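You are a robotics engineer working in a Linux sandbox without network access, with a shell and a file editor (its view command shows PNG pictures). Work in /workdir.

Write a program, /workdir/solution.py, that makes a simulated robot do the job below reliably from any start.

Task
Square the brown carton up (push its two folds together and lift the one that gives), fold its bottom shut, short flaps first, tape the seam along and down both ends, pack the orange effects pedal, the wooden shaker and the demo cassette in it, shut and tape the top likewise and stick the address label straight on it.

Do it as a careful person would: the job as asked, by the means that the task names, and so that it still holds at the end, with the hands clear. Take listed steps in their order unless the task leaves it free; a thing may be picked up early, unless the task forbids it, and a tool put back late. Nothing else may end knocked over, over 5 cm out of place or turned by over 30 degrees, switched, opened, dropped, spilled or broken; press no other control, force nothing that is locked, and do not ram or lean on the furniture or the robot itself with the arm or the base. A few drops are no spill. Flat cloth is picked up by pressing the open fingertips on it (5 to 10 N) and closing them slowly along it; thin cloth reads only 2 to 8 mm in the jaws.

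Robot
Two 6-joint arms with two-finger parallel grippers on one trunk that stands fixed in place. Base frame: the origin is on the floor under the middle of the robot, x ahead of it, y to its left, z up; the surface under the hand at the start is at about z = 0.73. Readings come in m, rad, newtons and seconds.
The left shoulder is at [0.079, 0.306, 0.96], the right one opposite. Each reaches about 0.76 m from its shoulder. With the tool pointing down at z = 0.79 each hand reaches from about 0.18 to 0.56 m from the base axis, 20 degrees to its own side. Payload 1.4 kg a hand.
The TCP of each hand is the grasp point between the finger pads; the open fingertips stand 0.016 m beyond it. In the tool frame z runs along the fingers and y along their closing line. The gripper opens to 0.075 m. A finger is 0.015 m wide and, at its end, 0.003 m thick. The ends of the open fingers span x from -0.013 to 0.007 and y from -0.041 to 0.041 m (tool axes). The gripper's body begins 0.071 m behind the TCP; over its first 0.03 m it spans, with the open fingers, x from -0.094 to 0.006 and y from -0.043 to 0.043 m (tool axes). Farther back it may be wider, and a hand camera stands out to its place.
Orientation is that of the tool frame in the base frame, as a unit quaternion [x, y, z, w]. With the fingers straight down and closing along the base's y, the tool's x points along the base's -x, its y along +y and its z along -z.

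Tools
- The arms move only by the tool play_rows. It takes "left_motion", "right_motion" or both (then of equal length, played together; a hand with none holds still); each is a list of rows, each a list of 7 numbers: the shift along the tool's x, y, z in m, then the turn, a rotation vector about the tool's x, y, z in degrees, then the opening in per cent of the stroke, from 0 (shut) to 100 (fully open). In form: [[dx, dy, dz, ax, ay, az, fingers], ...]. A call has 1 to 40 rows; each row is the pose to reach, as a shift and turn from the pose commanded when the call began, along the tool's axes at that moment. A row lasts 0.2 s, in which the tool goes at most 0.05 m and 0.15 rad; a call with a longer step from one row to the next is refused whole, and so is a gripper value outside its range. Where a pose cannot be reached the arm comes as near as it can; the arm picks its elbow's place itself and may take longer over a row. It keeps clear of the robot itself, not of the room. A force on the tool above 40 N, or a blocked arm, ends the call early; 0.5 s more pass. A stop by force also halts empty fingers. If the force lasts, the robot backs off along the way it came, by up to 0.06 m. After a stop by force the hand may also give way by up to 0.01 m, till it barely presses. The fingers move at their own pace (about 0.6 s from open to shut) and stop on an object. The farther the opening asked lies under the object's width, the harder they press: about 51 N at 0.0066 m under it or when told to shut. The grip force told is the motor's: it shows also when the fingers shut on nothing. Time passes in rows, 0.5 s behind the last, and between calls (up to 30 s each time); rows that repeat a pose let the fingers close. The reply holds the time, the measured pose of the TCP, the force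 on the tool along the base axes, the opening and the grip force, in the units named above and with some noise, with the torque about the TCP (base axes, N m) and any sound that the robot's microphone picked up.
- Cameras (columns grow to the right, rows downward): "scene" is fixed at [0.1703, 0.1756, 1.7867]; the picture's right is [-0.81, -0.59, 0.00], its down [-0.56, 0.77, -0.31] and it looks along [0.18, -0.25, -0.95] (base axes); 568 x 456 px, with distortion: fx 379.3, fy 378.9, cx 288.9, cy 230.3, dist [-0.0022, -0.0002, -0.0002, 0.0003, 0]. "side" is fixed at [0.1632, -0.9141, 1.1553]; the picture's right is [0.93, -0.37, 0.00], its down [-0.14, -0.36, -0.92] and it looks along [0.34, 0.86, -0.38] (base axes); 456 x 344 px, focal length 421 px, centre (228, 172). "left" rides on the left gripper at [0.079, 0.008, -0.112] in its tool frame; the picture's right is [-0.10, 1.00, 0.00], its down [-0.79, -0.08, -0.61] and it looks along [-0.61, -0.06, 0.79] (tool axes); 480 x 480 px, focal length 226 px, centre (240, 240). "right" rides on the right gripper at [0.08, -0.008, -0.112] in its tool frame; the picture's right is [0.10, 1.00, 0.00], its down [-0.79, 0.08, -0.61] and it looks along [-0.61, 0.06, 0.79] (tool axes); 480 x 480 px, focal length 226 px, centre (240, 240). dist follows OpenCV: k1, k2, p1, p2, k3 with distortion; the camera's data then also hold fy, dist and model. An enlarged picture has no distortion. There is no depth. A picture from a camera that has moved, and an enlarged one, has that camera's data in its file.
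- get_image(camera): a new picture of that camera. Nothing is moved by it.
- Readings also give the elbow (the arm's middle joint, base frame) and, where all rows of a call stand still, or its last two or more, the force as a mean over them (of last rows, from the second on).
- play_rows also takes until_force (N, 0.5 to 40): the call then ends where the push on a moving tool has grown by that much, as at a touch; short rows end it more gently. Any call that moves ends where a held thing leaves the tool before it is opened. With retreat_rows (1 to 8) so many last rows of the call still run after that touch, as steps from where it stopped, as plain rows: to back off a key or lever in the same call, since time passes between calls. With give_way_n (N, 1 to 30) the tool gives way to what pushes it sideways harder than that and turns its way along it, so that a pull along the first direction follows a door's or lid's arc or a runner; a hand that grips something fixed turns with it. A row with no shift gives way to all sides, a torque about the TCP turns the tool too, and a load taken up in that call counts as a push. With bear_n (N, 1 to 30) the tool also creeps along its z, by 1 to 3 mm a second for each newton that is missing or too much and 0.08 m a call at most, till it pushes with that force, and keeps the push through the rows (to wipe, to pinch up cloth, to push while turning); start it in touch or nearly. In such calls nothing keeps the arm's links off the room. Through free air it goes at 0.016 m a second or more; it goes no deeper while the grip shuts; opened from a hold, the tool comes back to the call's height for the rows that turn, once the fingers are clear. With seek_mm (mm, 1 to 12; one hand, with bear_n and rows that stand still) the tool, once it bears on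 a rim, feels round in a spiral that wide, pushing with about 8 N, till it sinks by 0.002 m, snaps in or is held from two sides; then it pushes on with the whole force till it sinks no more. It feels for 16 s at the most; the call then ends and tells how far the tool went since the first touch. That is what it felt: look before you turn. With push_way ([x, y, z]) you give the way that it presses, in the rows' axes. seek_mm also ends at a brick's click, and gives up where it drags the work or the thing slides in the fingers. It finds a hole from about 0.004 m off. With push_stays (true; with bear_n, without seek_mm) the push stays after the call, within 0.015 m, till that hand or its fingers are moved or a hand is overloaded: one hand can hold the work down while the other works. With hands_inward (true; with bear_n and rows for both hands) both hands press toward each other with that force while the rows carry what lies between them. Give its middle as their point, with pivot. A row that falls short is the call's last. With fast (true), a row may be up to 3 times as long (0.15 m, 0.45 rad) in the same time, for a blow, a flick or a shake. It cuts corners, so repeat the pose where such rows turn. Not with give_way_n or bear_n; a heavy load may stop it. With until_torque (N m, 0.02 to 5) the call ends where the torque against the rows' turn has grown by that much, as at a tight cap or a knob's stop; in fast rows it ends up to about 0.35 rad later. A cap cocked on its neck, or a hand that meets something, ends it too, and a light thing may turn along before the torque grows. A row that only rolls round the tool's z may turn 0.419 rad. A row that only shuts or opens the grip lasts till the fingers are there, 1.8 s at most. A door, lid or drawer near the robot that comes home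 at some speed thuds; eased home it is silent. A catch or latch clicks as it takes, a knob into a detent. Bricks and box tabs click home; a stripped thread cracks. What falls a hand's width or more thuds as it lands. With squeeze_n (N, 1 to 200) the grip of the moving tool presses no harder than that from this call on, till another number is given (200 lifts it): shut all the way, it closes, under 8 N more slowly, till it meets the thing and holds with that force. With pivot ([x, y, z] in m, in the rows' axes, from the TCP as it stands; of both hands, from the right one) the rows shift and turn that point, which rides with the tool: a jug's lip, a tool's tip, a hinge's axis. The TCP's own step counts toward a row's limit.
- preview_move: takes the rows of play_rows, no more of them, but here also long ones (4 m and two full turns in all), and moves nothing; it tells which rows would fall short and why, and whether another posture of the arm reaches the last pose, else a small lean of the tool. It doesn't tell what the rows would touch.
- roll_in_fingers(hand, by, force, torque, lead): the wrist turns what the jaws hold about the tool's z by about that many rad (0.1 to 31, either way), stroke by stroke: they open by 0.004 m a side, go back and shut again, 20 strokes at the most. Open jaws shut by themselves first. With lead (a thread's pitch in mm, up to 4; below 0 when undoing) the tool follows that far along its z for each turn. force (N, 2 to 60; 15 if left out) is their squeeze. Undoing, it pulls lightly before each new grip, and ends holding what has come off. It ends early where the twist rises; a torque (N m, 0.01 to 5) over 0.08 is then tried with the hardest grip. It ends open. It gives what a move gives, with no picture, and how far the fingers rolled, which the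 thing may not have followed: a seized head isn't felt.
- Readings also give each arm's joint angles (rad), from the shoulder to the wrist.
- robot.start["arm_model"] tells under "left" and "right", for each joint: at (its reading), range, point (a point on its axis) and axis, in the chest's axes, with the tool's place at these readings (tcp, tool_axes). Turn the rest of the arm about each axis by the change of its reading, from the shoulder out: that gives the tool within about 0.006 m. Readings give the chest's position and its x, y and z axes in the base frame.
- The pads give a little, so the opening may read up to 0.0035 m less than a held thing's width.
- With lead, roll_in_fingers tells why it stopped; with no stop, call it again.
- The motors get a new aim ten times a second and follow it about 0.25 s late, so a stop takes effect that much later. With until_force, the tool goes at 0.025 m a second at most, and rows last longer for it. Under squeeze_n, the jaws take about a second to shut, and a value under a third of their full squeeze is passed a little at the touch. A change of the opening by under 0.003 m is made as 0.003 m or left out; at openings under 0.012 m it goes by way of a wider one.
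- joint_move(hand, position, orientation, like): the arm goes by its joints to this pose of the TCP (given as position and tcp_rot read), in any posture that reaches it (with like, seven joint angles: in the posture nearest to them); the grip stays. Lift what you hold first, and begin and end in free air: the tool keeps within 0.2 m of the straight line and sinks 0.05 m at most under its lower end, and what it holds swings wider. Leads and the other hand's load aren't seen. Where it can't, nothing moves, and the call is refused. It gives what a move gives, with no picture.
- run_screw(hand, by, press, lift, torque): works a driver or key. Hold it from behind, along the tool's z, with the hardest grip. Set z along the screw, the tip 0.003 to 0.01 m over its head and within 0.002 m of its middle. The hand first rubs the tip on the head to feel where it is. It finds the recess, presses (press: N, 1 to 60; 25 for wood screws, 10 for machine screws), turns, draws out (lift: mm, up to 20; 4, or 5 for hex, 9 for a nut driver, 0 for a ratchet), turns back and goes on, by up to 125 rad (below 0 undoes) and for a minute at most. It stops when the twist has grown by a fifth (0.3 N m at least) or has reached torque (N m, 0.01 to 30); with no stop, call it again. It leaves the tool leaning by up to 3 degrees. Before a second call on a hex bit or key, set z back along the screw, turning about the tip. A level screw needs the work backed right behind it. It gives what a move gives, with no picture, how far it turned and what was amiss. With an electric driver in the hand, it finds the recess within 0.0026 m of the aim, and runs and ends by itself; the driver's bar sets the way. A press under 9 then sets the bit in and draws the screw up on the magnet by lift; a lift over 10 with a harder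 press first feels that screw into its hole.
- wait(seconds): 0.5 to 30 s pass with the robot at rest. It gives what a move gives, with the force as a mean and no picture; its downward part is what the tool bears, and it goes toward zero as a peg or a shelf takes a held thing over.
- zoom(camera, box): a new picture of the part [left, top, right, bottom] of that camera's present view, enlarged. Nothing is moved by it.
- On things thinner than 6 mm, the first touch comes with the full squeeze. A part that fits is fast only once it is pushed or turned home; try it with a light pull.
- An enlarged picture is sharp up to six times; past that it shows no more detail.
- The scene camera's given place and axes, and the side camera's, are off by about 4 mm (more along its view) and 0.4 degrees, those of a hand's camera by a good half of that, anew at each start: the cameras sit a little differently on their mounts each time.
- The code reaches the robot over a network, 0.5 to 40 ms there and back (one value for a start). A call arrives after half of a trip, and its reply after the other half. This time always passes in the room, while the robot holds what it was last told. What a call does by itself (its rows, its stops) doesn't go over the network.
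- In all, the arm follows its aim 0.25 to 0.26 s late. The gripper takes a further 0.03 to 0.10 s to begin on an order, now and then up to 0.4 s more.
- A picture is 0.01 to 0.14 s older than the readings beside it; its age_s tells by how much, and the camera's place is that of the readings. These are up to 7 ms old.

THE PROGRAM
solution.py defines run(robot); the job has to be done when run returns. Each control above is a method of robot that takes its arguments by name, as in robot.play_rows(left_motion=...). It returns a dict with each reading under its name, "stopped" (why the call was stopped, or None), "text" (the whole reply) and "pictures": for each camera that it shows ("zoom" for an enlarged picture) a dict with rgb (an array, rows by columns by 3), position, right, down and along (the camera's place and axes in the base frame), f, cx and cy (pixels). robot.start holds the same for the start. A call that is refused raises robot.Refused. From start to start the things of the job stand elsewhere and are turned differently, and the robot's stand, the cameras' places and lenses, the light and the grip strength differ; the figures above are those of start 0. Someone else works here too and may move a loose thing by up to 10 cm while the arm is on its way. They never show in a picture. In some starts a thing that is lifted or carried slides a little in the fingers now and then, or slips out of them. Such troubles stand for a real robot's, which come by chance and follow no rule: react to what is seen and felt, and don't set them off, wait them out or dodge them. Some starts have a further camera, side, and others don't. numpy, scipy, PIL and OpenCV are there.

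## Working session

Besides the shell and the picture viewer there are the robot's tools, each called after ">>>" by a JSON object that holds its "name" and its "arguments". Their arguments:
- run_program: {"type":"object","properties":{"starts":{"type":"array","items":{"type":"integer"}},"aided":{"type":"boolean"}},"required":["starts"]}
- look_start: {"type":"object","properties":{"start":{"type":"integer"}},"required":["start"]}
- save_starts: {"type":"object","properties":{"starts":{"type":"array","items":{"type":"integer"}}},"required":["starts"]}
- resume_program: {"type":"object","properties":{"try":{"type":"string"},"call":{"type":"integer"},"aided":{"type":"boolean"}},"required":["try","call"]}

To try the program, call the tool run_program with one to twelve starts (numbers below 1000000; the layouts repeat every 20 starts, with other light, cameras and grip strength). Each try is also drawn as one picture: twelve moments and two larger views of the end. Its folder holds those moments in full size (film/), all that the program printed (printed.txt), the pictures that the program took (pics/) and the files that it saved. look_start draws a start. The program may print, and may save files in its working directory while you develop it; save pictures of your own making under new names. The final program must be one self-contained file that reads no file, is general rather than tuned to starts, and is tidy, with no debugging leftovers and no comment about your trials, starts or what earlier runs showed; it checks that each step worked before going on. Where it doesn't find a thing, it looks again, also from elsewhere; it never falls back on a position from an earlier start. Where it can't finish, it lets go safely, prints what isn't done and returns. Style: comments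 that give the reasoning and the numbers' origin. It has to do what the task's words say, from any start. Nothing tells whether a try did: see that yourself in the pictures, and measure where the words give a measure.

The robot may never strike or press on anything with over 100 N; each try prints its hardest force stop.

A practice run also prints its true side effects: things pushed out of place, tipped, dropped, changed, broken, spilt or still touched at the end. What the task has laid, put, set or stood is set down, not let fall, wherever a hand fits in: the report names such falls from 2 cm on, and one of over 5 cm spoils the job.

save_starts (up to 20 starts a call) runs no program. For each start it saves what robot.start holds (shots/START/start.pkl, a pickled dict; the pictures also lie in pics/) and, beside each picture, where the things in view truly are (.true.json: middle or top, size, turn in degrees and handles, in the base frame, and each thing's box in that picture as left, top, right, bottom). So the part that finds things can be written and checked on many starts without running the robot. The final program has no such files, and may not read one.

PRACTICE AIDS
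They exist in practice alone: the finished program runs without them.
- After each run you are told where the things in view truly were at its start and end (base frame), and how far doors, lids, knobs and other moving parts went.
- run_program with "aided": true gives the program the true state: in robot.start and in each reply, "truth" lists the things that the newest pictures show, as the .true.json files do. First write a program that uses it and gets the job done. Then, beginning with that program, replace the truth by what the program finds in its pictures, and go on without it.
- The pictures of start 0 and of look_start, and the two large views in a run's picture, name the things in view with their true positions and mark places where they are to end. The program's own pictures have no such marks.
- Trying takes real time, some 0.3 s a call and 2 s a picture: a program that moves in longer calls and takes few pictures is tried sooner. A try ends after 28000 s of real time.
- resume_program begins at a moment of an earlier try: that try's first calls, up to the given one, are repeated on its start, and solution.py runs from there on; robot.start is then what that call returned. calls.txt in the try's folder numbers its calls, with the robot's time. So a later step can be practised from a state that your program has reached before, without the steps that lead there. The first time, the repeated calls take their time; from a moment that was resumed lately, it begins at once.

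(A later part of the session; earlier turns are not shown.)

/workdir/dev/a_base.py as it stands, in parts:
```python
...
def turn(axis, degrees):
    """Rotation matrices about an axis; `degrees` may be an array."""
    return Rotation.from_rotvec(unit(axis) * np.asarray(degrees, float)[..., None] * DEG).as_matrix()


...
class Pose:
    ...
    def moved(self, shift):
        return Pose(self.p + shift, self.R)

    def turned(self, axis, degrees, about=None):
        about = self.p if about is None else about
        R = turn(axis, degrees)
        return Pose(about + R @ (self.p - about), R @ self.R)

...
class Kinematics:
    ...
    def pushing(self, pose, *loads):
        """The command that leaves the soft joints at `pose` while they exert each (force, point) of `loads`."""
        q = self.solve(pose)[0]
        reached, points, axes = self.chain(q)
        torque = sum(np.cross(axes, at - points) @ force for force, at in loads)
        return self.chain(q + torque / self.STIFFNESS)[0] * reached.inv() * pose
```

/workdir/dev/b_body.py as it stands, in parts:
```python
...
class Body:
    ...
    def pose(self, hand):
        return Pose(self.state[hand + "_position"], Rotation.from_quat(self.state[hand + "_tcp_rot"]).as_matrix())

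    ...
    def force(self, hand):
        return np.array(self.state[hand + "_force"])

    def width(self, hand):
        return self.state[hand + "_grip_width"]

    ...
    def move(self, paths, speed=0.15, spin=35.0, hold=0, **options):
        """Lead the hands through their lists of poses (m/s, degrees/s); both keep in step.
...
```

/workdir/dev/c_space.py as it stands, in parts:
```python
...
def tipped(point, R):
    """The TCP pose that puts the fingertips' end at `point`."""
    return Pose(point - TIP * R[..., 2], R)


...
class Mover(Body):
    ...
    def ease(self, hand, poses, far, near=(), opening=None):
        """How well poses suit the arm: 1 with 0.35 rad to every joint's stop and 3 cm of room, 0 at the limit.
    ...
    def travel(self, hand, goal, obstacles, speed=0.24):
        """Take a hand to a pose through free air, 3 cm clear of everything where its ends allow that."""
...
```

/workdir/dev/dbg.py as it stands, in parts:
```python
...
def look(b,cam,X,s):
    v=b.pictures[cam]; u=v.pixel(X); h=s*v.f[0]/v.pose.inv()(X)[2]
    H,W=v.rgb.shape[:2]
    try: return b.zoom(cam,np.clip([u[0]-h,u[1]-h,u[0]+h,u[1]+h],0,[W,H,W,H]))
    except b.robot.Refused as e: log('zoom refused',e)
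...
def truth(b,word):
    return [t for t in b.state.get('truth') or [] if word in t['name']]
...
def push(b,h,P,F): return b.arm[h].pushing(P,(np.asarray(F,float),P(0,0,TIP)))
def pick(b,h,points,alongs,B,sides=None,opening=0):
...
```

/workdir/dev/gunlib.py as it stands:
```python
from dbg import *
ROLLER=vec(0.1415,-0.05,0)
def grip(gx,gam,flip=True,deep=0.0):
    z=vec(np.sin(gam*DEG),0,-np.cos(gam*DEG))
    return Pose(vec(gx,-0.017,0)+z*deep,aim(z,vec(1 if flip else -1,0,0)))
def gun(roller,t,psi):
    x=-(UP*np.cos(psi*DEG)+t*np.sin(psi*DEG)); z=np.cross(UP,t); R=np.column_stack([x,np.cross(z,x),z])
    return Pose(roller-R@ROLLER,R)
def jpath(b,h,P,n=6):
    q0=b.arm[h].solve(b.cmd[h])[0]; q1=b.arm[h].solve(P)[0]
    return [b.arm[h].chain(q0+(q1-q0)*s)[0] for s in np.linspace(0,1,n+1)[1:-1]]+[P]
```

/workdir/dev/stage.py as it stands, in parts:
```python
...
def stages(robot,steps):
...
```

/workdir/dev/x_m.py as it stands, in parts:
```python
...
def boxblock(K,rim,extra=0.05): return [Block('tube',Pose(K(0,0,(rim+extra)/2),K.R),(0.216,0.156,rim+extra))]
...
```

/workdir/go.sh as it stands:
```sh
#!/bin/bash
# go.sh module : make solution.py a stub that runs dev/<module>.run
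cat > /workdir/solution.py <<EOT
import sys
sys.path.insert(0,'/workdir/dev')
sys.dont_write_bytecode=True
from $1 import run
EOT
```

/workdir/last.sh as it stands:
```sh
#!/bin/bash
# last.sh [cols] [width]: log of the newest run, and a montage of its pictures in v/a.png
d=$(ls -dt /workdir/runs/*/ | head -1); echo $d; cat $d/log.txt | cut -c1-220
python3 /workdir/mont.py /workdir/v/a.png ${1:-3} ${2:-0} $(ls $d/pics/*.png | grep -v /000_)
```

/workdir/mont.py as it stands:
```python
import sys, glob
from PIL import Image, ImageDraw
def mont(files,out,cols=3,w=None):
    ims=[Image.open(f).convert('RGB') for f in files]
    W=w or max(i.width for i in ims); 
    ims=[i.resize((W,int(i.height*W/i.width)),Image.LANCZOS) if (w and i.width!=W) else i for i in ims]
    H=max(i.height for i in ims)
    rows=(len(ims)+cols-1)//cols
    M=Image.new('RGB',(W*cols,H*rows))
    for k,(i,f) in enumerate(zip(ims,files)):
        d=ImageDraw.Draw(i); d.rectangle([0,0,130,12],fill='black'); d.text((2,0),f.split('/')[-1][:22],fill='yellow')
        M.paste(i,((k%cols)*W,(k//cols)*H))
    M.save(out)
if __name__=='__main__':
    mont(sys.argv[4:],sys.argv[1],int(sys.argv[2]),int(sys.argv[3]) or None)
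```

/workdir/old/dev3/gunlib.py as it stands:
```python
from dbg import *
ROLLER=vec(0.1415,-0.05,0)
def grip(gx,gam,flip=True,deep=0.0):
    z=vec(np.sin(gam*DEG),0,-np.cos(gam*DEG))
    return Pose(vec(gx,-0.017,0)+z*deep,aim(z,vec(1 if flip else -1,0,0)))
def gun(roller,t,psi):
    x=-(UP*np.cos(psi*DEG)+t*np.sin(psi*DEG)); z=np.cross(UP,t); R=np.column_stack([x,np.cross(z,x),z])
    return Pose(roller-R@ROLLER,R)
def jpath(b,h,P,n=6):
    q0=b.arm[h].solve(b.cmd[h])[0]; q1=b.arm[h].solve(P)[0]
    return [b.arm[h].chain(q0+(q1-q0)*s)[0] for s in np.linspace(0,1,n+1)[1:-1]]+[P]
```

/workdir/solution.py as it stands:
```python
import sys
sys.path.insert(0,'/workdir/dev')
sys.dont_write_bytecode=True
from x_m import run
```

View /workdir/v/a.png

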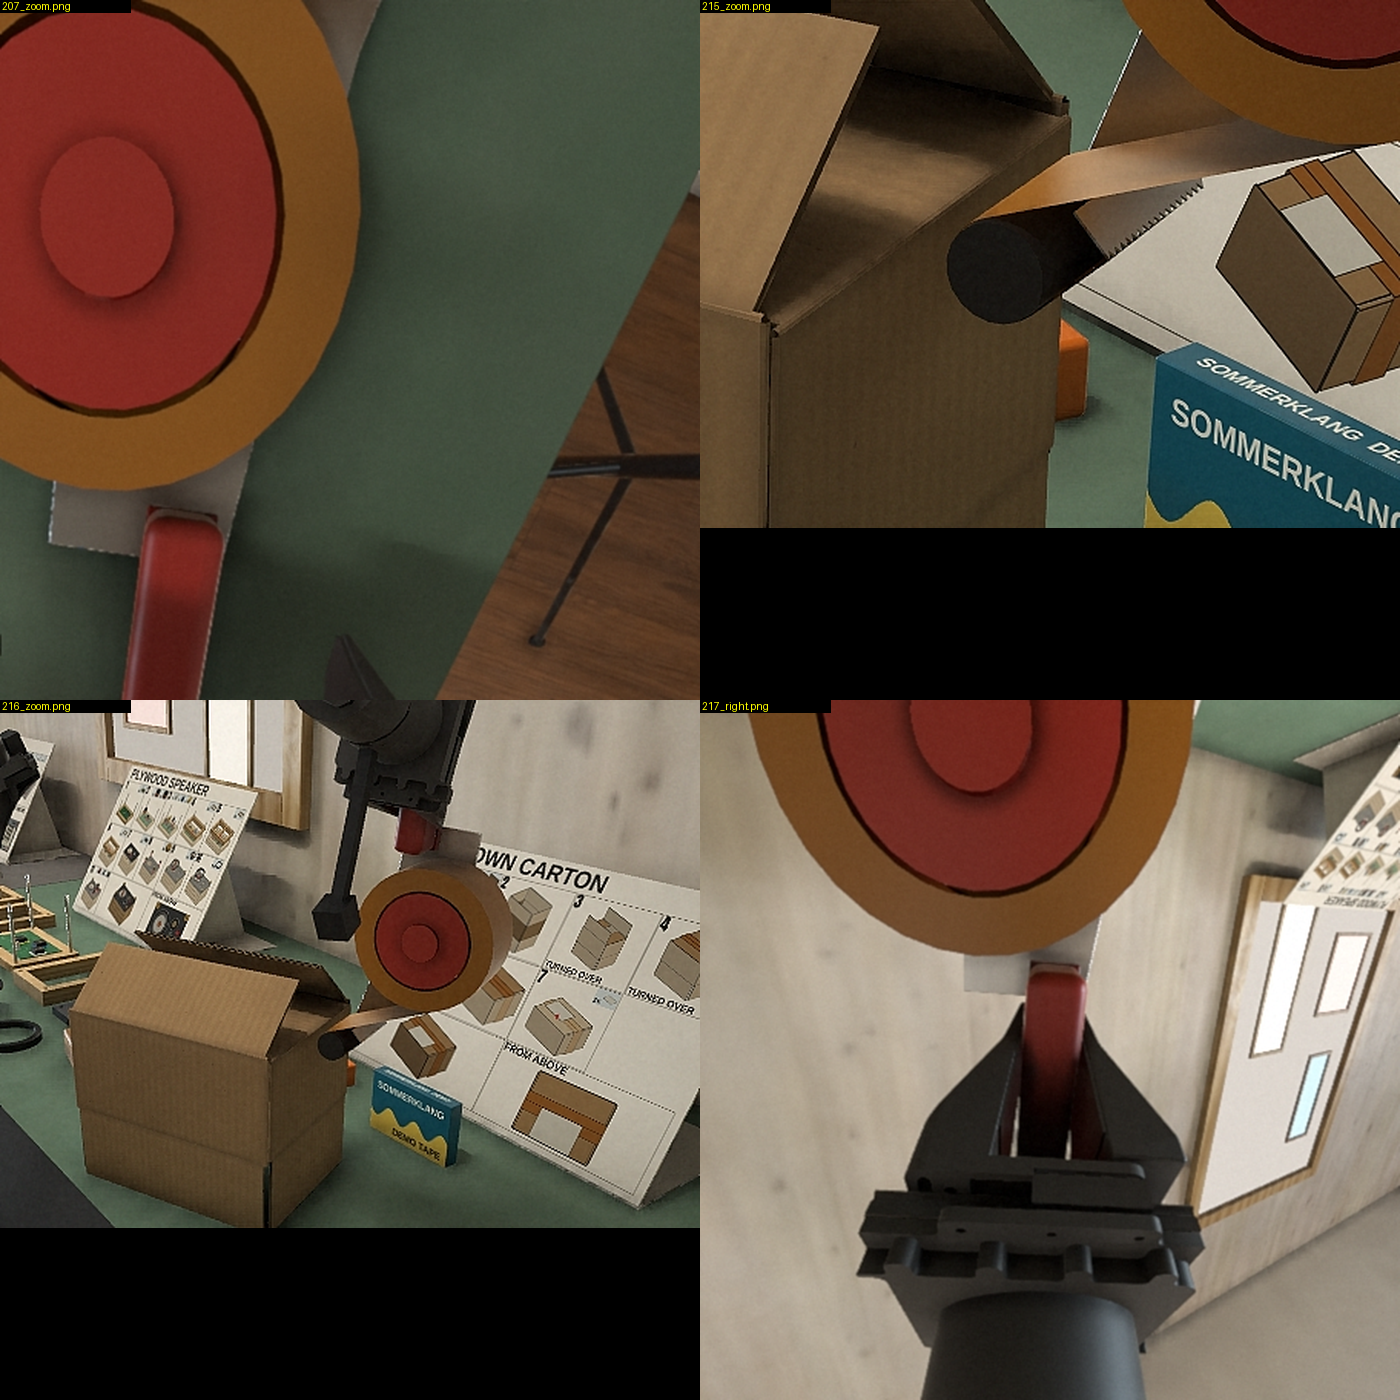

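```bash
cd /workdir
cat > dev/x_n.py <<'EOF'
from x_m import *
RIM=0.18
def holder(b,K,u0,rim=RIM,w=0.06):
    t=-K.R[:,0]; n=K.R[:,1]; c=[]
    for lean in (20,30,40,50,60):
        for yaw in (-20,-10,0,10,20):
            for fl in (1,-1):
                R=turn(UP,yaw)@aim(-t*sin(lean)-UP*cos(lean),fl*UP)
                c.append((min(b.ease('left',tipped(K(u0,0,rim+z),R),B0,boxblock(K,rim,0),w) for z in (0,0.06))-abs(yaw)/100,lean,yaw,fl,R))
    c.sort(key=lambda x:-x[0]); log(c[0][:4]); return c[0][4]
def gat(b,S,s,z,psi,F=(0,0),lat=0):
    """roller centre s along travel from the carton's middle, z above the top; F = (along t, up) exerted"""
    K=S.K; t=-K.R[:,0]; G=gun(K(-s,lat,RIM+z),t,psi)
    return b.arm['right'].pushing(G*S.g,(4.3*UP,G(0.025,0,0)),(F[0]*t+F[1]*UP,G(ROLLER)))
def see(b,S,tag,s=0.1,cam='side'):
    G=b.pose('right')*S.g.inv(); X=G(ROLLER); look(b,cam,X,s); K=S.K; t=-K.R[:,0]; x=K.inv()(X); F=b.force('right')-vec(0,0,-4.3)
    T=b.state['truth']; A={''.join(w[0] for w in q['name'].split()[2:]):q['now'] for q in T if 'now' in q}
    c=[np.round((K.inv()(np.array(q['centre']))-(0,-0.0767,0.126))*1000) for q in T if q['name']=='brown carton']
    log(f'[{b.robot._n}]',tag,'s %.0f lat %.0f z %.0f'%(-x[0]*1000,x[1]*1000,(x[2]-RIM)*1000),'psi %.0f'%np.degrees(np.arctan2(-G.R[:,0]@t,-G.R[2,0])),'F',np.round(F@np.column_stack([t,K.R[:,1],UP]),1),'L %.0f'%b.force('left')[2],A.get('fbf'),A.get('bbf'),*c,[q for q in T if 'tape' in q['name'] and 'gun' not in q['name']] or '')
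def hold(b,S):
    K=S.K; h='left'; S.Rh=R=holder(b,K,-0.03); P=lambda z: tipped(K(-0.03,0,RIM+z),R)
    b.move({'right':gat(b,S,-0.16,0.0,-10)})
    b.move({h:[pc(0.06)]}); b.travel(h,P(0.08),B0+boxblock(K,RIM))
    b.move({h:[P(0.045),push(b,h,P(0.02),-9*UP),push(b,h,P(0),-16*UP)]},speed=0.06,hold=2); see(b,S,'held',0.2)
def wall(b,S):
    go=lambda *a,**k: b.move({'right':gat(b,S,*a,**k)},speed=0.04,spin=15,hold=2)
    go(-0.14,-0.05,-10); see(b,S,'near')
    for F in (2,6,9): go(-0.12,-0.05,-10,(F,0)); see(b,S,f'press {F}',0.07)
    for z in (-0.03,-0.012): go(-0.12,z,-10,(7,1)); see(b,S,f'up',0.07)
    for a in (30,60,90): go(-0.108-0.012*cos(a),0.012*sin(a),-10+a/6,(7*cos(a)+1,-7*sin(a))); see(b,S,f'round {a}',0.07)
    for s in (-0.08,-0.05): go(s,0.012,5,(1,-7)); see(b,S,'top')
    look(b,'scene',S.K(0,0,RIM),0.18)
STEPS=STEPS+[hold,wall]
def run(robot): stages(robot,STEPS)
EOF
./go.sh x_n
```

```text
(no output)
```

>>> {"name": "resume_program", "arguments": {"try": "045_start9", "call": 182, "aided": true}}

```text
start 9: the program ran to its end; ended at 245 s after 30 calls; force stops 0; side effects: pk carton back bottom is still touched; pk carton front bottom is still touched; picture: runs/046_start9/film.png
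truly, at the start (base frame, m): brown carton middle [0.375, -0.185, 0.732], turned -90.0 degrees; orange effects pedal middle [0.564, -0.095, 0.749], turned -102.0 degrees; brown carton inside top [0.33, -0.185, 0.808], turned -90.0 degrees; wooden shaker middle [0.364, 0.108, 0.748], turned -13.0 degrees; demo cassette middle [0.565, -0.26, 0.765], turned -88.0 degrees; address label middle [0.5, 0.055, 0.805], turned -90.0 degrees; woofer middle [0.315, 0.365, 0.759], turned -90.0 degrees; brass thumb nut middle [0.295, 0.463, 0.737], turned -90.0 degrees; brass thumb nut middle [0.35, 0.463, 0.737], turned -90.0 degrees; woofer ring middle [0.315, 0.245, 0.735], turned -90.0 degrees; plywood frame middle [0.49, 0.385, 0.742], turned 0.0 degrees; brown carton left bottom flap middle [0.29, -0.155, 0.738], turned to 0.0 degrees (shut 90.0, open 0.0); brown carton front bottom flap middle [0.286, -0.185, 0.732], turned to 0.0 degrees (shut 90.0, open 0.0); brown carton left wall middle [0.375, -0.155, 0.738], turned to 2.0 degrees (shut 90.0, open 0.0); brown carton back bottom flap middle [0.286, -0.335, 0.741], turned to 0.0 degrees (shut 90.0, open 0.0); brown carton back wall middle [0.375, -0.335, 0.741], turned to 178.0 degrees (shut 90.0, open 0.0)
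truly, at the end (base frame, m): brown carton middle [0.298, -0.208, 0.856], turned -66.0 degrees; orange effects pedal middle [0.565, -0.095, 0.749], turned -102.0 degrees; wooden shaker middle [0.364, 0.108, 0.748], turned -13.0 degrees; demo cassette middle [0.565, -0.26, 0.765], turned -88.0 degrees; address label middle [0.5, 0.055, 0.805], turned -90.0 degrees; brown carton left bottom flap middle [0.34, -0.114, 0.903], turned to 90.4 degrees (shut 90.0, open 0.0); brown carton back bottom flap middle [0.404, -0.162, 0.907], turned to 90.1 degrees (shut 90.0, open 0.0); brown carton front bottom flap middle [0.333, -0.192, 0.907], turned to 90.3 degrees (shut 90.0, open 0.0); brown carton left wall middle [0.325, -0.08, 0.856], turned to 89.5 degrees (shut 90.0, open 0.0); brown carton back wall middle [0.439, -0.146, 0.856], turned to 90.5 degrees (shut 90.0, open 0.0); brown carton right bottom flap middle [0.397, -0.24, 0.903], turned to 90.1 degrees (shut 90.0, open 0.0); brown carton left top flap middle [0.325, -0.08, 0.771], turned to 0.4 degrees (shut 90.0, open 0.0); brown carton right wall middle [0.412, -0.274, 0.856], turned to 89.5 degrees (shut 90.0, open 0.0); brown carton back top flap middle [0.438, -0.146, 0.768], turned to 0.3 degrees (shut 90.0, open 0.0); brown carton front top flap middle [0.299, -0.208, 0.768], turned to 1.3 degrees (shut 90.0, open 0.0); brown carton right top flap middle [0.412, -0.274, 0.771], turned to 0.1 degrees (shut 90.0, open 0.0)
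truly, parts that move: brown carton left bottom flap turns from 90 (shut) to 0 (open) degrees: 0 at the start, 0 to 90.5 on the way, 90.4 at the end; brown carton front bottom flap turns from 90 (shut) to 0 (open) degrees: 0 at the start, 0 to 90.3 on the way, 90.3 at the end; brown carton left wall turns from 90 (shut) to 0 (open) degrees: 2 at the start, 2 to 89.7 on the way, 89.5 at the end; brown carton back bottom flap turns from 90 (shut) to 0 (open) degrees: 0 at the start, 0 to 90.1 on the way, 90.1 at the end; brown carton back wall turns from 90 (shut) to 0 (open) degrees: 178 at the start, 90.3 to 178 on the way, 90.5 at the end; brown carton right wall turns from 90 (shut) to 0 (open) degrees: 89.7 at the start, 89.4 to 89.7 on the way, 89.5 at the end; brown carton right bottom flap turns from 90 (shut) to 0 (open) degrees: 87.1 at the start, 87.1 to 90.1 on the way, 90.1 at the end; brown carton right top flap turns from 90 (shut) to 0 (open) degrees: 0.1 at the start, 0.1 to 0.1 on the way, 0.1 at the end
```

```bash
cd /workdir; ./last.sh 5 340 | grep -v ' cam '
```

```text
/workdir/runs/046_start9/
resume /workdir/ck/213.30_1.5601_1.1915.pkl 213.30_1.5599_1.2168
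(np.float64(1.0144549646771541), 40, 0, -1)
[6] held s -169 lat 12 z 12 psi -8 F [1.1 0.4 4.1] L 20 90.3 89.8 [-0.  0.  0.] 
MARK hold call 188 t=224
[9] near s -148 lat 13 z -37 psi -8 F [ 0.  -0.9  5.1] L 19 90.3 89.9 [-0.  0.  0.] 
[11] press 2 s -100 lat 7 z -37 psi -14 F [0.8 0.2 4.2] L 20 90.3 89.9 [-0.  0.  0.] 
[13] press 6 s -38 lat -15 z -30 psi -24 F [-0.3  0.3  4.3] L 20 90.3 89.9 [-0.  0.  0.] 
[15] press 9 s 6 lat -35 z -18 psi -32 F [-0.4 -0.2  3.9] L 20 90.3 90.0 [-0.  0.  0.] 
[17] up s -18 lat -22 z -3 psi -27 F [0.6 0.2 3.8] L 20 90.3 90.0 [-0.  0.  0.] 
[19] up s -19 lat -20 z 14 psi -27 F [-0.2  0.5  3.6] L 20 90.3 90.0 [-0.  0.  0.] 
[21] round 30 s -13 lat -32 z 10 psi -24 F [0.  0.2 4.4] L 19 90.3 90.0 [-0.  0.  0.] 
[23] round 60 s -42 lat -26 z -4 psi -13 F [-0.8  0.2  5. ] L 19 90.3 90.1 [-0.  0.  0.] 
[25] round 90 s -82 lat -21 z -11 psi -1 F [-0.6 -0.2  3.5] L 20 90.3 90.1 [-0.  0.  0.] 
[27] top s -59 lat -21 z -10 psi -0 F [0.1 0.5 4.3] L 19 90.3 90.1 [-0.  0.  0.] 
[29] top s -32 lat -22 z -8 psi 1 F [-0.8  0.2  5.2] L 20 90.3 90.1 [-0.  0.  0.] 
MARK wall call 212 t=245
```

View /workdir/v/a.png

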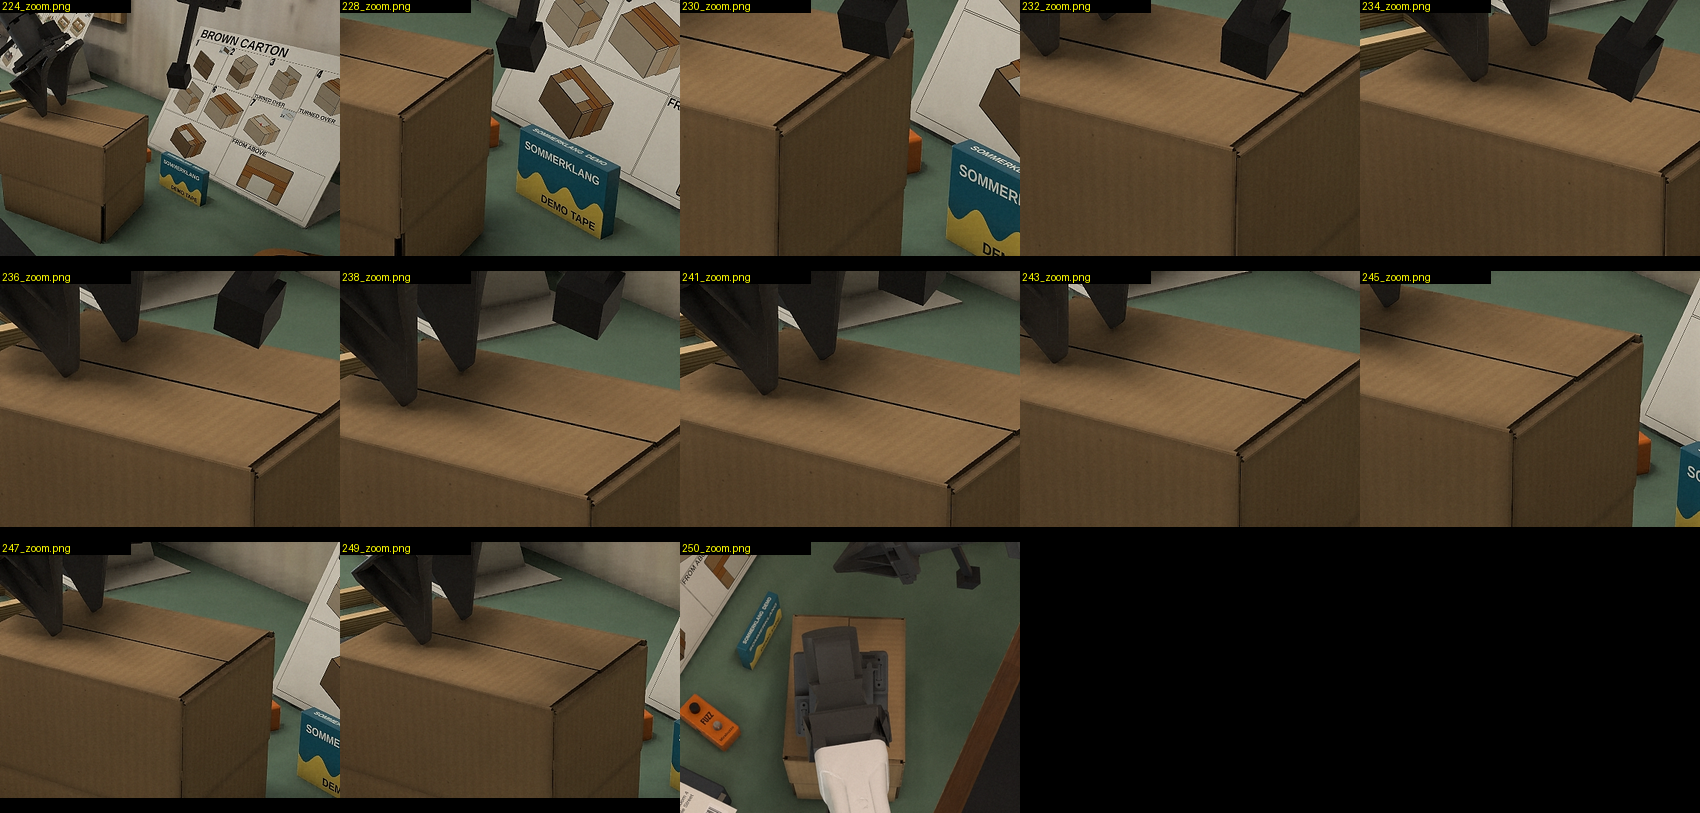

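```bash
cd /workdir; sed -n 170,186p runs/046_start9/calls.txt | cut -c1-200; echo; sed -n 170,186p runs/045_start9/calls.txt | cut -c1-200; cat runs/046_start9/printed.txt | head; python3 mont.py v/a.png 3 500 runs/046_start9/film/00* runs/046_start9/film/11* runs/045_start9/film/11*
```

```text
170 192.0 s wait
171 193.1 s play_rows
172 197.7 s play_rows
173 197.7 s zoom
174 201.3 s play_rows
175 202.6 s play_rows
176 204.2 s play_rows
177 206.2 s play_rows
178 212.1 s play_rows
179 212.2 s zoom
180 212.2 s zoom
181 212.3 s get_image
182 213.3 s wait
183 214.3 s play_rows
184 215.5 s play_rows
185 218.0 s play_rows
186 222.4 s play_rows

170 192.0 s wait
171 193.1 s play_rows
172 197.7 s play_rows
173 197.7 s zoom
174 201.3 s play_rows
175 202.6 s play_rows
176 204.2 s play_rows
177 206.1 s play_rows
178 212.1 s play_rows
179 212.1 s zoom
180 212.2 s zoom
181 212.2 s get_image
182 213.3 s wait
```

View /workdir/v/a.png

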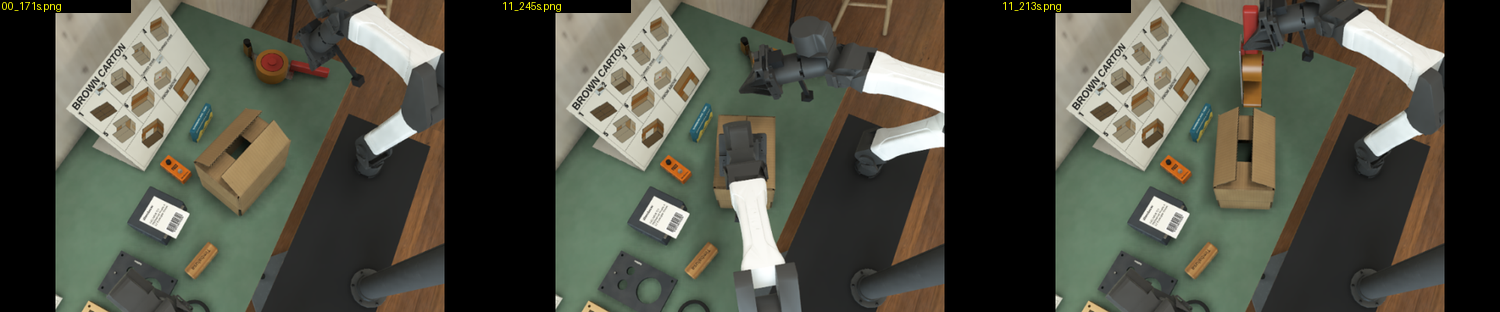

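```bash
cd /workdir; cat > dev/x_o.py <<'EOF'
from x_n import *
def gunlog(b,tag,pic=True):
    X=b.pose('right').p; look(b,'side' if pic else 'scene',X+vec(0.05,0,0),0.16); t=truth(b,'gun')
    if t:
        t=t[0]; T=b.pose('right').inv(); hd=np.array(t['handles'][0]); c=np.array(t['centre'])
        log(f'[{b.robot._n}]',tag,'handle in tool',np.round(T(hd)*1000),'centre',np.round(T(c)*1000),'tilt',t['tilt'],'w',b.width('right'),b.state['right_gripper_force'],'F',b.force('right'),'T',b.state['right_ft_torque'])
def picks(b,S):
    h='right'; g=grip(-0.055,15,deep=0.006); Q=(G0*g).turned(UP,2); K=S.K
    b.move({h:[100]}); b.travel(h,Q.moved(0.07*UP),B+boxblock(K,0.178))
    for k in range(3):
        b.move({h:[Q,0]},speed=0.08,hold=5); gunlog(b,'grasp')
        for z in (0.02,0.05,0.1):
            b.move({h:Q.moved(z*UP)},speed=0.06,hold=2); gunlog(b,f'z {z}')
        b.move({h:[Q.moved(0.005*UP),100,100,100,Q.moved(0.05*UP)]},speed=0.06)
STEPS=[square,over,stand3,short1,short2,pair,spin,picks]
def run(robot): stages(robot,STEPS)
EOF
./go.sh x_o
```

```text
(no output)
```

>>> {"name": "resume_program", "arguments": {"try": "045_start9", "call": 170, "aided": true}}

```text
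start 9: the program ran to its end; ended at 236 s after 30 calls; force stops 0; side effects: none; picture: runs/047_start9/film.png
truly, at the start (base frame, m): brown carton middle [0.375, -0.185, 0.732], turned -90.0 degrees; orange effects pedal middle [0.564, -0.095, 0.749], turned -102.0 degrees; brown carton inside top [0.33, -0.185, 0.808], turned -90.0 degrees; wooden shaker middle [0.364, 0.108, 0.748], turned -13.0 degrees; demo cassette middle [0.565, -0.26, 0.765], turned -88.0 degrees; address label middle [0.5, 0.055, 0.805], turned -90.0 degrees; woofer middle [0.315, 0.365, 0.759], turned -90.0 degrees; brass thumb nut middle [0.295, 0.463, 0.737], turned -90.0 degrees; brass thumb nut middle [0.35, 0.463, 0.737], turned -90.0 degrees; woofer ring middle [0.315, 0.245, 0.735], turned -90.0 degrees; plywood frame middle [0.49, 0.385, 0.742], turned 0.0 degrees; brown carton left bottom flap middle [0.29, -0.155, 0.738], turned to 0.0 degrees (shut 90.0, open 0.0); brown carton front bottom flap middle [0.286, -0.185, 0.732], turned to 0.0 degrees (shut 90.0, open 0.0); brown carton left wall middle [0.375, -0.155, 0.738], turned to 2.0 degrees (shut 90.0, open 0.0); brown carton back bottom flap middle [0.286, -0.335, 0.741], turned to 0.0 degrees (shut 90.0, open 0.0); brown carton back wall middle [0.375, -0.335, 0.741], turned to 178.0 degrees (shut 90.0, open 0.0)
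truly, at the end (base frame, m): brown carton middle [0.298, -0.208, 0.856], turned -66.0 degrees; orange effects pedal middle [0.565, -0.095, 0.749], turned -102.0 degrees; brown carton inside top [0.368, -0.176, 0.901], turned -66.0 degrees; wooden shaker middle [0.364, 0.108, 0.748], turned -13.0 degrees; demo cassette middle [0.565, -0.26, 0.765], turned -88.0 degrees; address label middle [0.5, 0.055, 0.805], turned -90.0 degrees; red tape gun middle [0.403, -0.575, 0.759], turned 12.0 degrees; woofer ring middle [0.315, 0.245, 0.735], turned -90.0 degrees; woofer middle [0.315, 0.365, 0.759], turned -90.0 degrees; grey baffle middle [0.49, 0.238, 0.741], turned 0.0 degrees; plywood frame middle [0.49, 0.385, 0.742], turned 0.0 degrees; brass thumb nut middle [0.295, 0.463, 0.737], turned -90.0 degrees; brass thumb nut middle [0.35, 0.463, 0.737], turned -90.0 degrees; brown carton right top flap middle [0.412, -0.274, 0.772], turned to 0.1 degrees (shut 90.0, open 0.0); brown carton right wall middle [0.412, -0.274, 0.856], turned to 89.5 degrees (shut 90.0, open 0.0); brown carton left wall middle [0.325, -0.079, 0.856], turned to 89.5 degrees (shut 90.0, open 0.0)
truly, parts that move: brown carton left bottom flap turns from 90 (shut) to 0 (open) degrees: 0 at the start, 0 to 90.5 on the way, 90.4 at the end; brown carton front bottom flap turns from 90 (shut) to 0 (open) degrees: 0 at the start, 0 to 50.3 on the way, 50.3 at the end; brown carton left wall turns from 90 (shut) to 0 (open) degrees: 2 at the start, 2 to 89.7 on the way, 89.5 at the end; brown carton back bottom flap turns from 90 (shut) to 0 (open) degrees: 0 at the start, 0 to 49.7 on the way, 49 at the end; brown carton back wall turns from 90 (shut) to 0 (open) degrees: 178 at the start, 90.3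 to 178 on the way, 90.5 at the end; brown carton right wall turns from 90 (shut) to 0 (open) degrees: 89.7 at the start, 89.5 to 89.7 on the way, 89.5 at the end; brown carton right bottom flap turns from 90 (shut) to 0 (open) degrees: 87.1 at the start, 87.1 to 87.3 on the way, 87.2 at the end; brown carton right top flap turns from 90 (shut) to 0 (open) degrees: 0.1 at the start, 0.1 to 0.1 on the way, 0.1 at the end
```

```bash
cd /workdir; ./last.sh 4 400 | grep -v ' cam '
```

```text
/workdir/runs/047_start9/
resume /workdir/ck/192.00_1.5596_0.8332.pkl 192.00_1.5596_0.8333
[5] grasp handle in tool [-40.   2. -17.] centre [ 50. -16.   8.] tilt 0 w 0.0218 60.6 F [-0.4  1.1  0.6] T [-0.15, -0.11, 0.02]
[7] z 0.02 handle in tool [-41.   2. -16.] centre [ 50. -16.   8.] tilt 2 w 0.0218 60.1 F [ 0.7  0.5 -2.6] T [-0.12, -0.08, 0.0]
[9] z 0.05 handle in tool [-41.   1. -15.] centre [ 49. -17.   9.] tilt 5 w 0.0218 60.3 F [ 0.6 -1.5 -4.6] T [-0.17, 0.27, 0.0]
[11] z 0.1 handle in tool [-41.   0. -15.] centre [ 50. -17.   9.] tilt 5 w 0.0218 60.8 F [ 0.5 -0.4 -4.7] T [-0.11, 0.29, -0.02]
[14] grasp handle in tool [-45.   1. -19.] centre [ 46. -16.   5.] tilt 0 w 0.0218 60.0 F [ 0.4 -0.2  1.7] T [-0.06, 0.23, -0.02]
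[16] z 0.02 handle in tool [-45.   1. -19.] centre [ 45. -16.   5.] tilt 2 w 0.0218 60.1 F [-0.3 -0.2 -3.4] T [-0.12, -0.09, -0.03]
[18] z 0.05 handle in tool [-45.   0. -19.] centre [ 45. -17.   6.] tilt 4 w 0.0218 60.0 F [ 0.5  0.9 -4.3] T [-0.11, 0.25, 0.01]
[20] z 0.1 handle in tool [-45.   1. -18.] centre [ 45. -17.   6.] tilt 5 w 0.0218 60.0 F [ 0.6  0.  -4.8] T [-0.16, 0.22, -0.01]
[23] grasp handle in tool [-51.   2. -19.] centre [ 40. -16.   5.] tilt 0 w 0.0218 60.1 F [-0.8  0.3  1.4] T [-0.04, 0.14, 0.01]
[25] z 0.02 handle in tool [-51.   1. -19.] centre [ 39. -16.   5.] tilt 2 w 0.0218 60.0 F [-1.   0.8 -2.7] T [-0.16, -0.06, 0.02]
[27] z 0.05 handle in tool [-51.   1. -18.] centre [ 39. -17.   5.] tilt 4 w 0.0218 60.0 F [-0.6 -0.1 -4.2] T [-0.13, 0.21, 0.0]
[29] z 0.1 handle in tool [-51.   1. -19.] centre [ 38. -16.   5.] tilt 4 w 0.0218 60.1 F [-0.2  0.7 -4.2] T [-0.12, 0.25, 0.01]
MARK picks call 200 t=236
```

```bash
cd /workdir
python3 - <<'EOF'
s=open('/workdir/dev/x_n.py').read()
s=s.replace("def hold(b,S):\n","def hold(b,S):\n    assert b.width('right')>0.015\n")
open('/workdir/dev/x_n.py','w').write(s)
EOF
./go.sh x_n
```

```text
(no output)
```

>>> {"name": "resume_program", "arguments": {"try": "045_start9", "call": 170, "aided": true}}

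```text
start 9: the program ran to its end; ended at 245 s after 42 calls; force stops 0; side effects: pk carton back bottom is still touched; pk carton front bottom is still touched; pk gun is still touched; picture: runs/048_start9/film.png
truly, at the start (base frame, m): brown carton middle [0.375, -0.185, 0.732], turned -90.0 degrees; orange effects pedal middle [0.564, -0.095, 0.749], turned -102.0 degrees; brown carton inside top [0.33, -0.185, 0.808], turned -90.0 degrees; wooden shaker middle [0.364, 0.108, 0.748], turned -13.0 degrees; demo cassette middle [0.565, -0.26, 0.765], turned -88.0 degrees; address label middle [0.5, 0.055, 0.805], turned -90.0 degrees; woofer middle [0.315, 0.365, 0.759], turned -90.0 degrees; brass thumb nut middle [0.295, 0.463, 0.737], turned -90.0 degrees; brass thumb nut middle [0.35, 0.463, 0.737], turned -90.0 degrees; woofer ring middle [0.315, 0.245, 0.735], turned -90.0 degrees; plywood frame middle [0.49, 0.385, 0.742], turned 0.0 degrees; brown carton left bottom flap middle [0.29, -0.155, 0.738], turned to 0.0 degrees (shut 90.0, open 0.0); brown carton front bottom flap middle [0.286, -0.185, 0.732], turned to 0.0 degrees (shut 90.0, open 0.0); brown carton left wall middle [0.375, -0.155, 0.738], turned to 2.0 degrees (shut 90.0, open 0.0); brown carton back bottom flap middle [0.286, -0.335, 0.741], turned to 0.0 degrees (shut 90.0, open 0.0); brown carton back wall middle [0.375, -0.335, 0.741], turned to 178.0 degrees (shut 90.0, open 0.0)
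truly, at the end (base frame, m): brown carton middle [0.298, -0.207, 0.856], turned -66.0 degrees; orange effects pedal middle [0.565, -0.095, 0.749], turned -102.0 degrees; wooden shaker middle [0.364, 0.108, 0.748], turned -13.0 degrees; demo cassette middle [0.565, -0.26, 0.765], turned -88.0 degrees; address label middle [0.5, 0.055, 0.805], turned -90.0 degrees; brown carton left bottom flap middle [0.34, -0.114, 0.903], turned to 90.4 degrees (shut 90.0, open 0.0); brown carton back bottom flap middle [0.404, -0.161, 0.907], turned to 90.0 degrees (shut 90.0, open 0.0); brown carton front bottom flap middle [0.332, -0.192, 0.907], turned to 90.3 degrees (shut 90.0, open 0.0); red tape gun middle [0.408, -0.307, 1.045], turned -85.0 degrees; brown carton left wall middle [0.324, -0.079, 0.856], turned to 89.4 degrees (shut 90.0, open 0.0); brown carton back wall middle [0.438, -0.146, 0.856], turned to 90.6 degrees (shut 90.0, open 0.0); brown carton right bottom flap middle [0.396, -0.239, 0.903], turned to 90.0 degrees (shut 90.0, open 0.0); brown carton left top flap middle [0.325, -0.079, 0.771], turned to 0.4 degrees (shut 90.0, open 0.0); brown carton right wall middle [0.412, -0.274, 0.856], turned to 89.4 degrees (shut 90.0, open 0.0); brown carton back top flap middle [0.438, -0.146, 0.768], turned to 0.4 degrees (shut 90.0, open 0.0); brown carton front top flap middle [0.298, -0.207, 0.768], turned to 1.1 degrees (shut 90.0, open 0.0)
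truly, parts that move: brown carton left bottom flap turns from 90 (shut) to 0 (open) degrees: 0 at the start, 0 to 90.4 on the way, 90.4 at the end; brown carton front bottom flap turns from 90 (shut) to 0 (open) degrees: 0 at the start, 0 to 90.3 on the way, 90.3 at the end; brown carton left wall turns from 90 (shut) to 0 (open) degrees: 2 at the start, 2 to 89.5 on the way, 89.4 at the end; brown carton back bottom flap turns from 90 (shut) to 0 (open) degrees: 0 at the start, 0 to 90 on the way, 90 at the end; brown carton back wall turns from 90 (shut) to 0 (open) degrees: 178 at the start, 90.5 to 178 on the way, 90.6 at the end; brown carton right bottom flap turns from 90 (shut) to 0 (open) degrees: 87.2 at the start, 87.2 to 90 on the way, 90 at the end; brown carton right wall turns from 90 (shut) to 0 (open) degrees: 89.5 at the start, 89.3 to 89.5 on the way, 89.4 at the end; brown carton right top flap turns from 90 (shut) to 0 (open) degrees: 0.1 at the start, 0.1 to 0.1 on the way, 0.1 at the end
```

```bash
cd /workdir; ./last.sh 5 340 | grep -v ' cam '; python3 mont.py v/a.png 4 400 $(ls $(ls -dt runs/*/ | head -1)pics/*.png | tail -12)
```

```text
/workdir/runs/048_start9/
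resume /workdir/ck/192.00_1.5596_0.8332.pkl 192.00_1.5596_0.8333
turn 2
[5 t=201] grasp right: p [ 0.3776 -0.5966  0.7532] lag [ 3.3  0.4 -0. ] rot [-0.2 -0.3  0.1] F [0.  0.7 0.2] w 0.0218 q [-0.93  0.76  1.82  0.44  1.33  2.01] 
[9 t=212] there right: p [ 0.4445 -0.3533  1.0991] lag [ -6.9  -1.6 -25.8] rot [ 2.6  5.7 -1.5] F [ 1.4 -0.8 -2.9] w 0.0218 q [-0.42 -0.22  1.99  0.28  0.8  -0.26] 
[{'name': 'red tape gun', 'centre': [0.441, -0.368, 1.05], 'size': [0.307, 0.125, 0.058], 'yaw': 126.0, 'tilt': 89, 'foot_top_z': [0.891, 1.209], 'handles': [[0.439, -0.359, 1.144]]}]
MARK getgun call 182 t=213
(np.float64(1.0144549646771541), 40, 0, -1)
[18] held s -160 lat -0 z -2 psi -10 F [ 0.  -0.8 -0.7] L 20 90.3 89.4 [-1.  0.  0.] 
MARK hold call 188 t=223
[21] near s -139 lat -0 z -51 psi -10 F [-0.5 -0.3  0.7] L 19 90.3 89.5 [-1.  0.  0.] 
[23] press 2 s -119 lat 1 z -50 psi -11 F [-2.1  0.2  0.6] L 19 90.3 89.5 [-1.  0.  0.] 
[25] press 6 s -114 lat 0 z -50 psi -11 F [-5.9 -0.1  1.4] L 20 90.3 89.6 [-1.  0.  0.] 
[27] press 9 s -110 lat -0 z -49 psi -12 F [-7.1 -0.2  0.3] L 21 90.3 89.8 [-1.  0.  0.] 
[29] up s -112 lat -0 z -31 psi -12 F [-6.2 -0.9 -1.7] L 18 90.3 89.8 [-1.  0.  0.] 
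[31] up s -112 lat 0 z -14 psi -12 F [-6.1 -0.2 -0.2] L 20 90.3 89.8 [-1.  0.  0.] 
[33] round 30 s -112 lat -8 z -10 psi -7 F [-7.4  0.6 -0.4] L 19 90.3 89.9 [-1.  0.  0.] 
[35] round 60 s -113 lat -17 z -16 psi -2 F [-5.5  0.9 -0.2] L 18 90.3 89.9 [-1.  0.  0.] 
[37] round 90 s -116 lat -27 z -22 psi 5 F [-2.6  1.7  1. ] L 18 90.3 89.9 [-1.  0.  0.] 
[39] top s -115 lat -30 z -20 psi 8 F [-5.8  0.8  1.1] L 18 90.3 90.0 [-1.  0.  0.] 
[41] top s -113 lat -31 z -17 psi 13 F [-7.7  0.6  0. ] L 19 90.3 90.0 [-1.  0.  0.] 
MARK wall call 212 t=245
```

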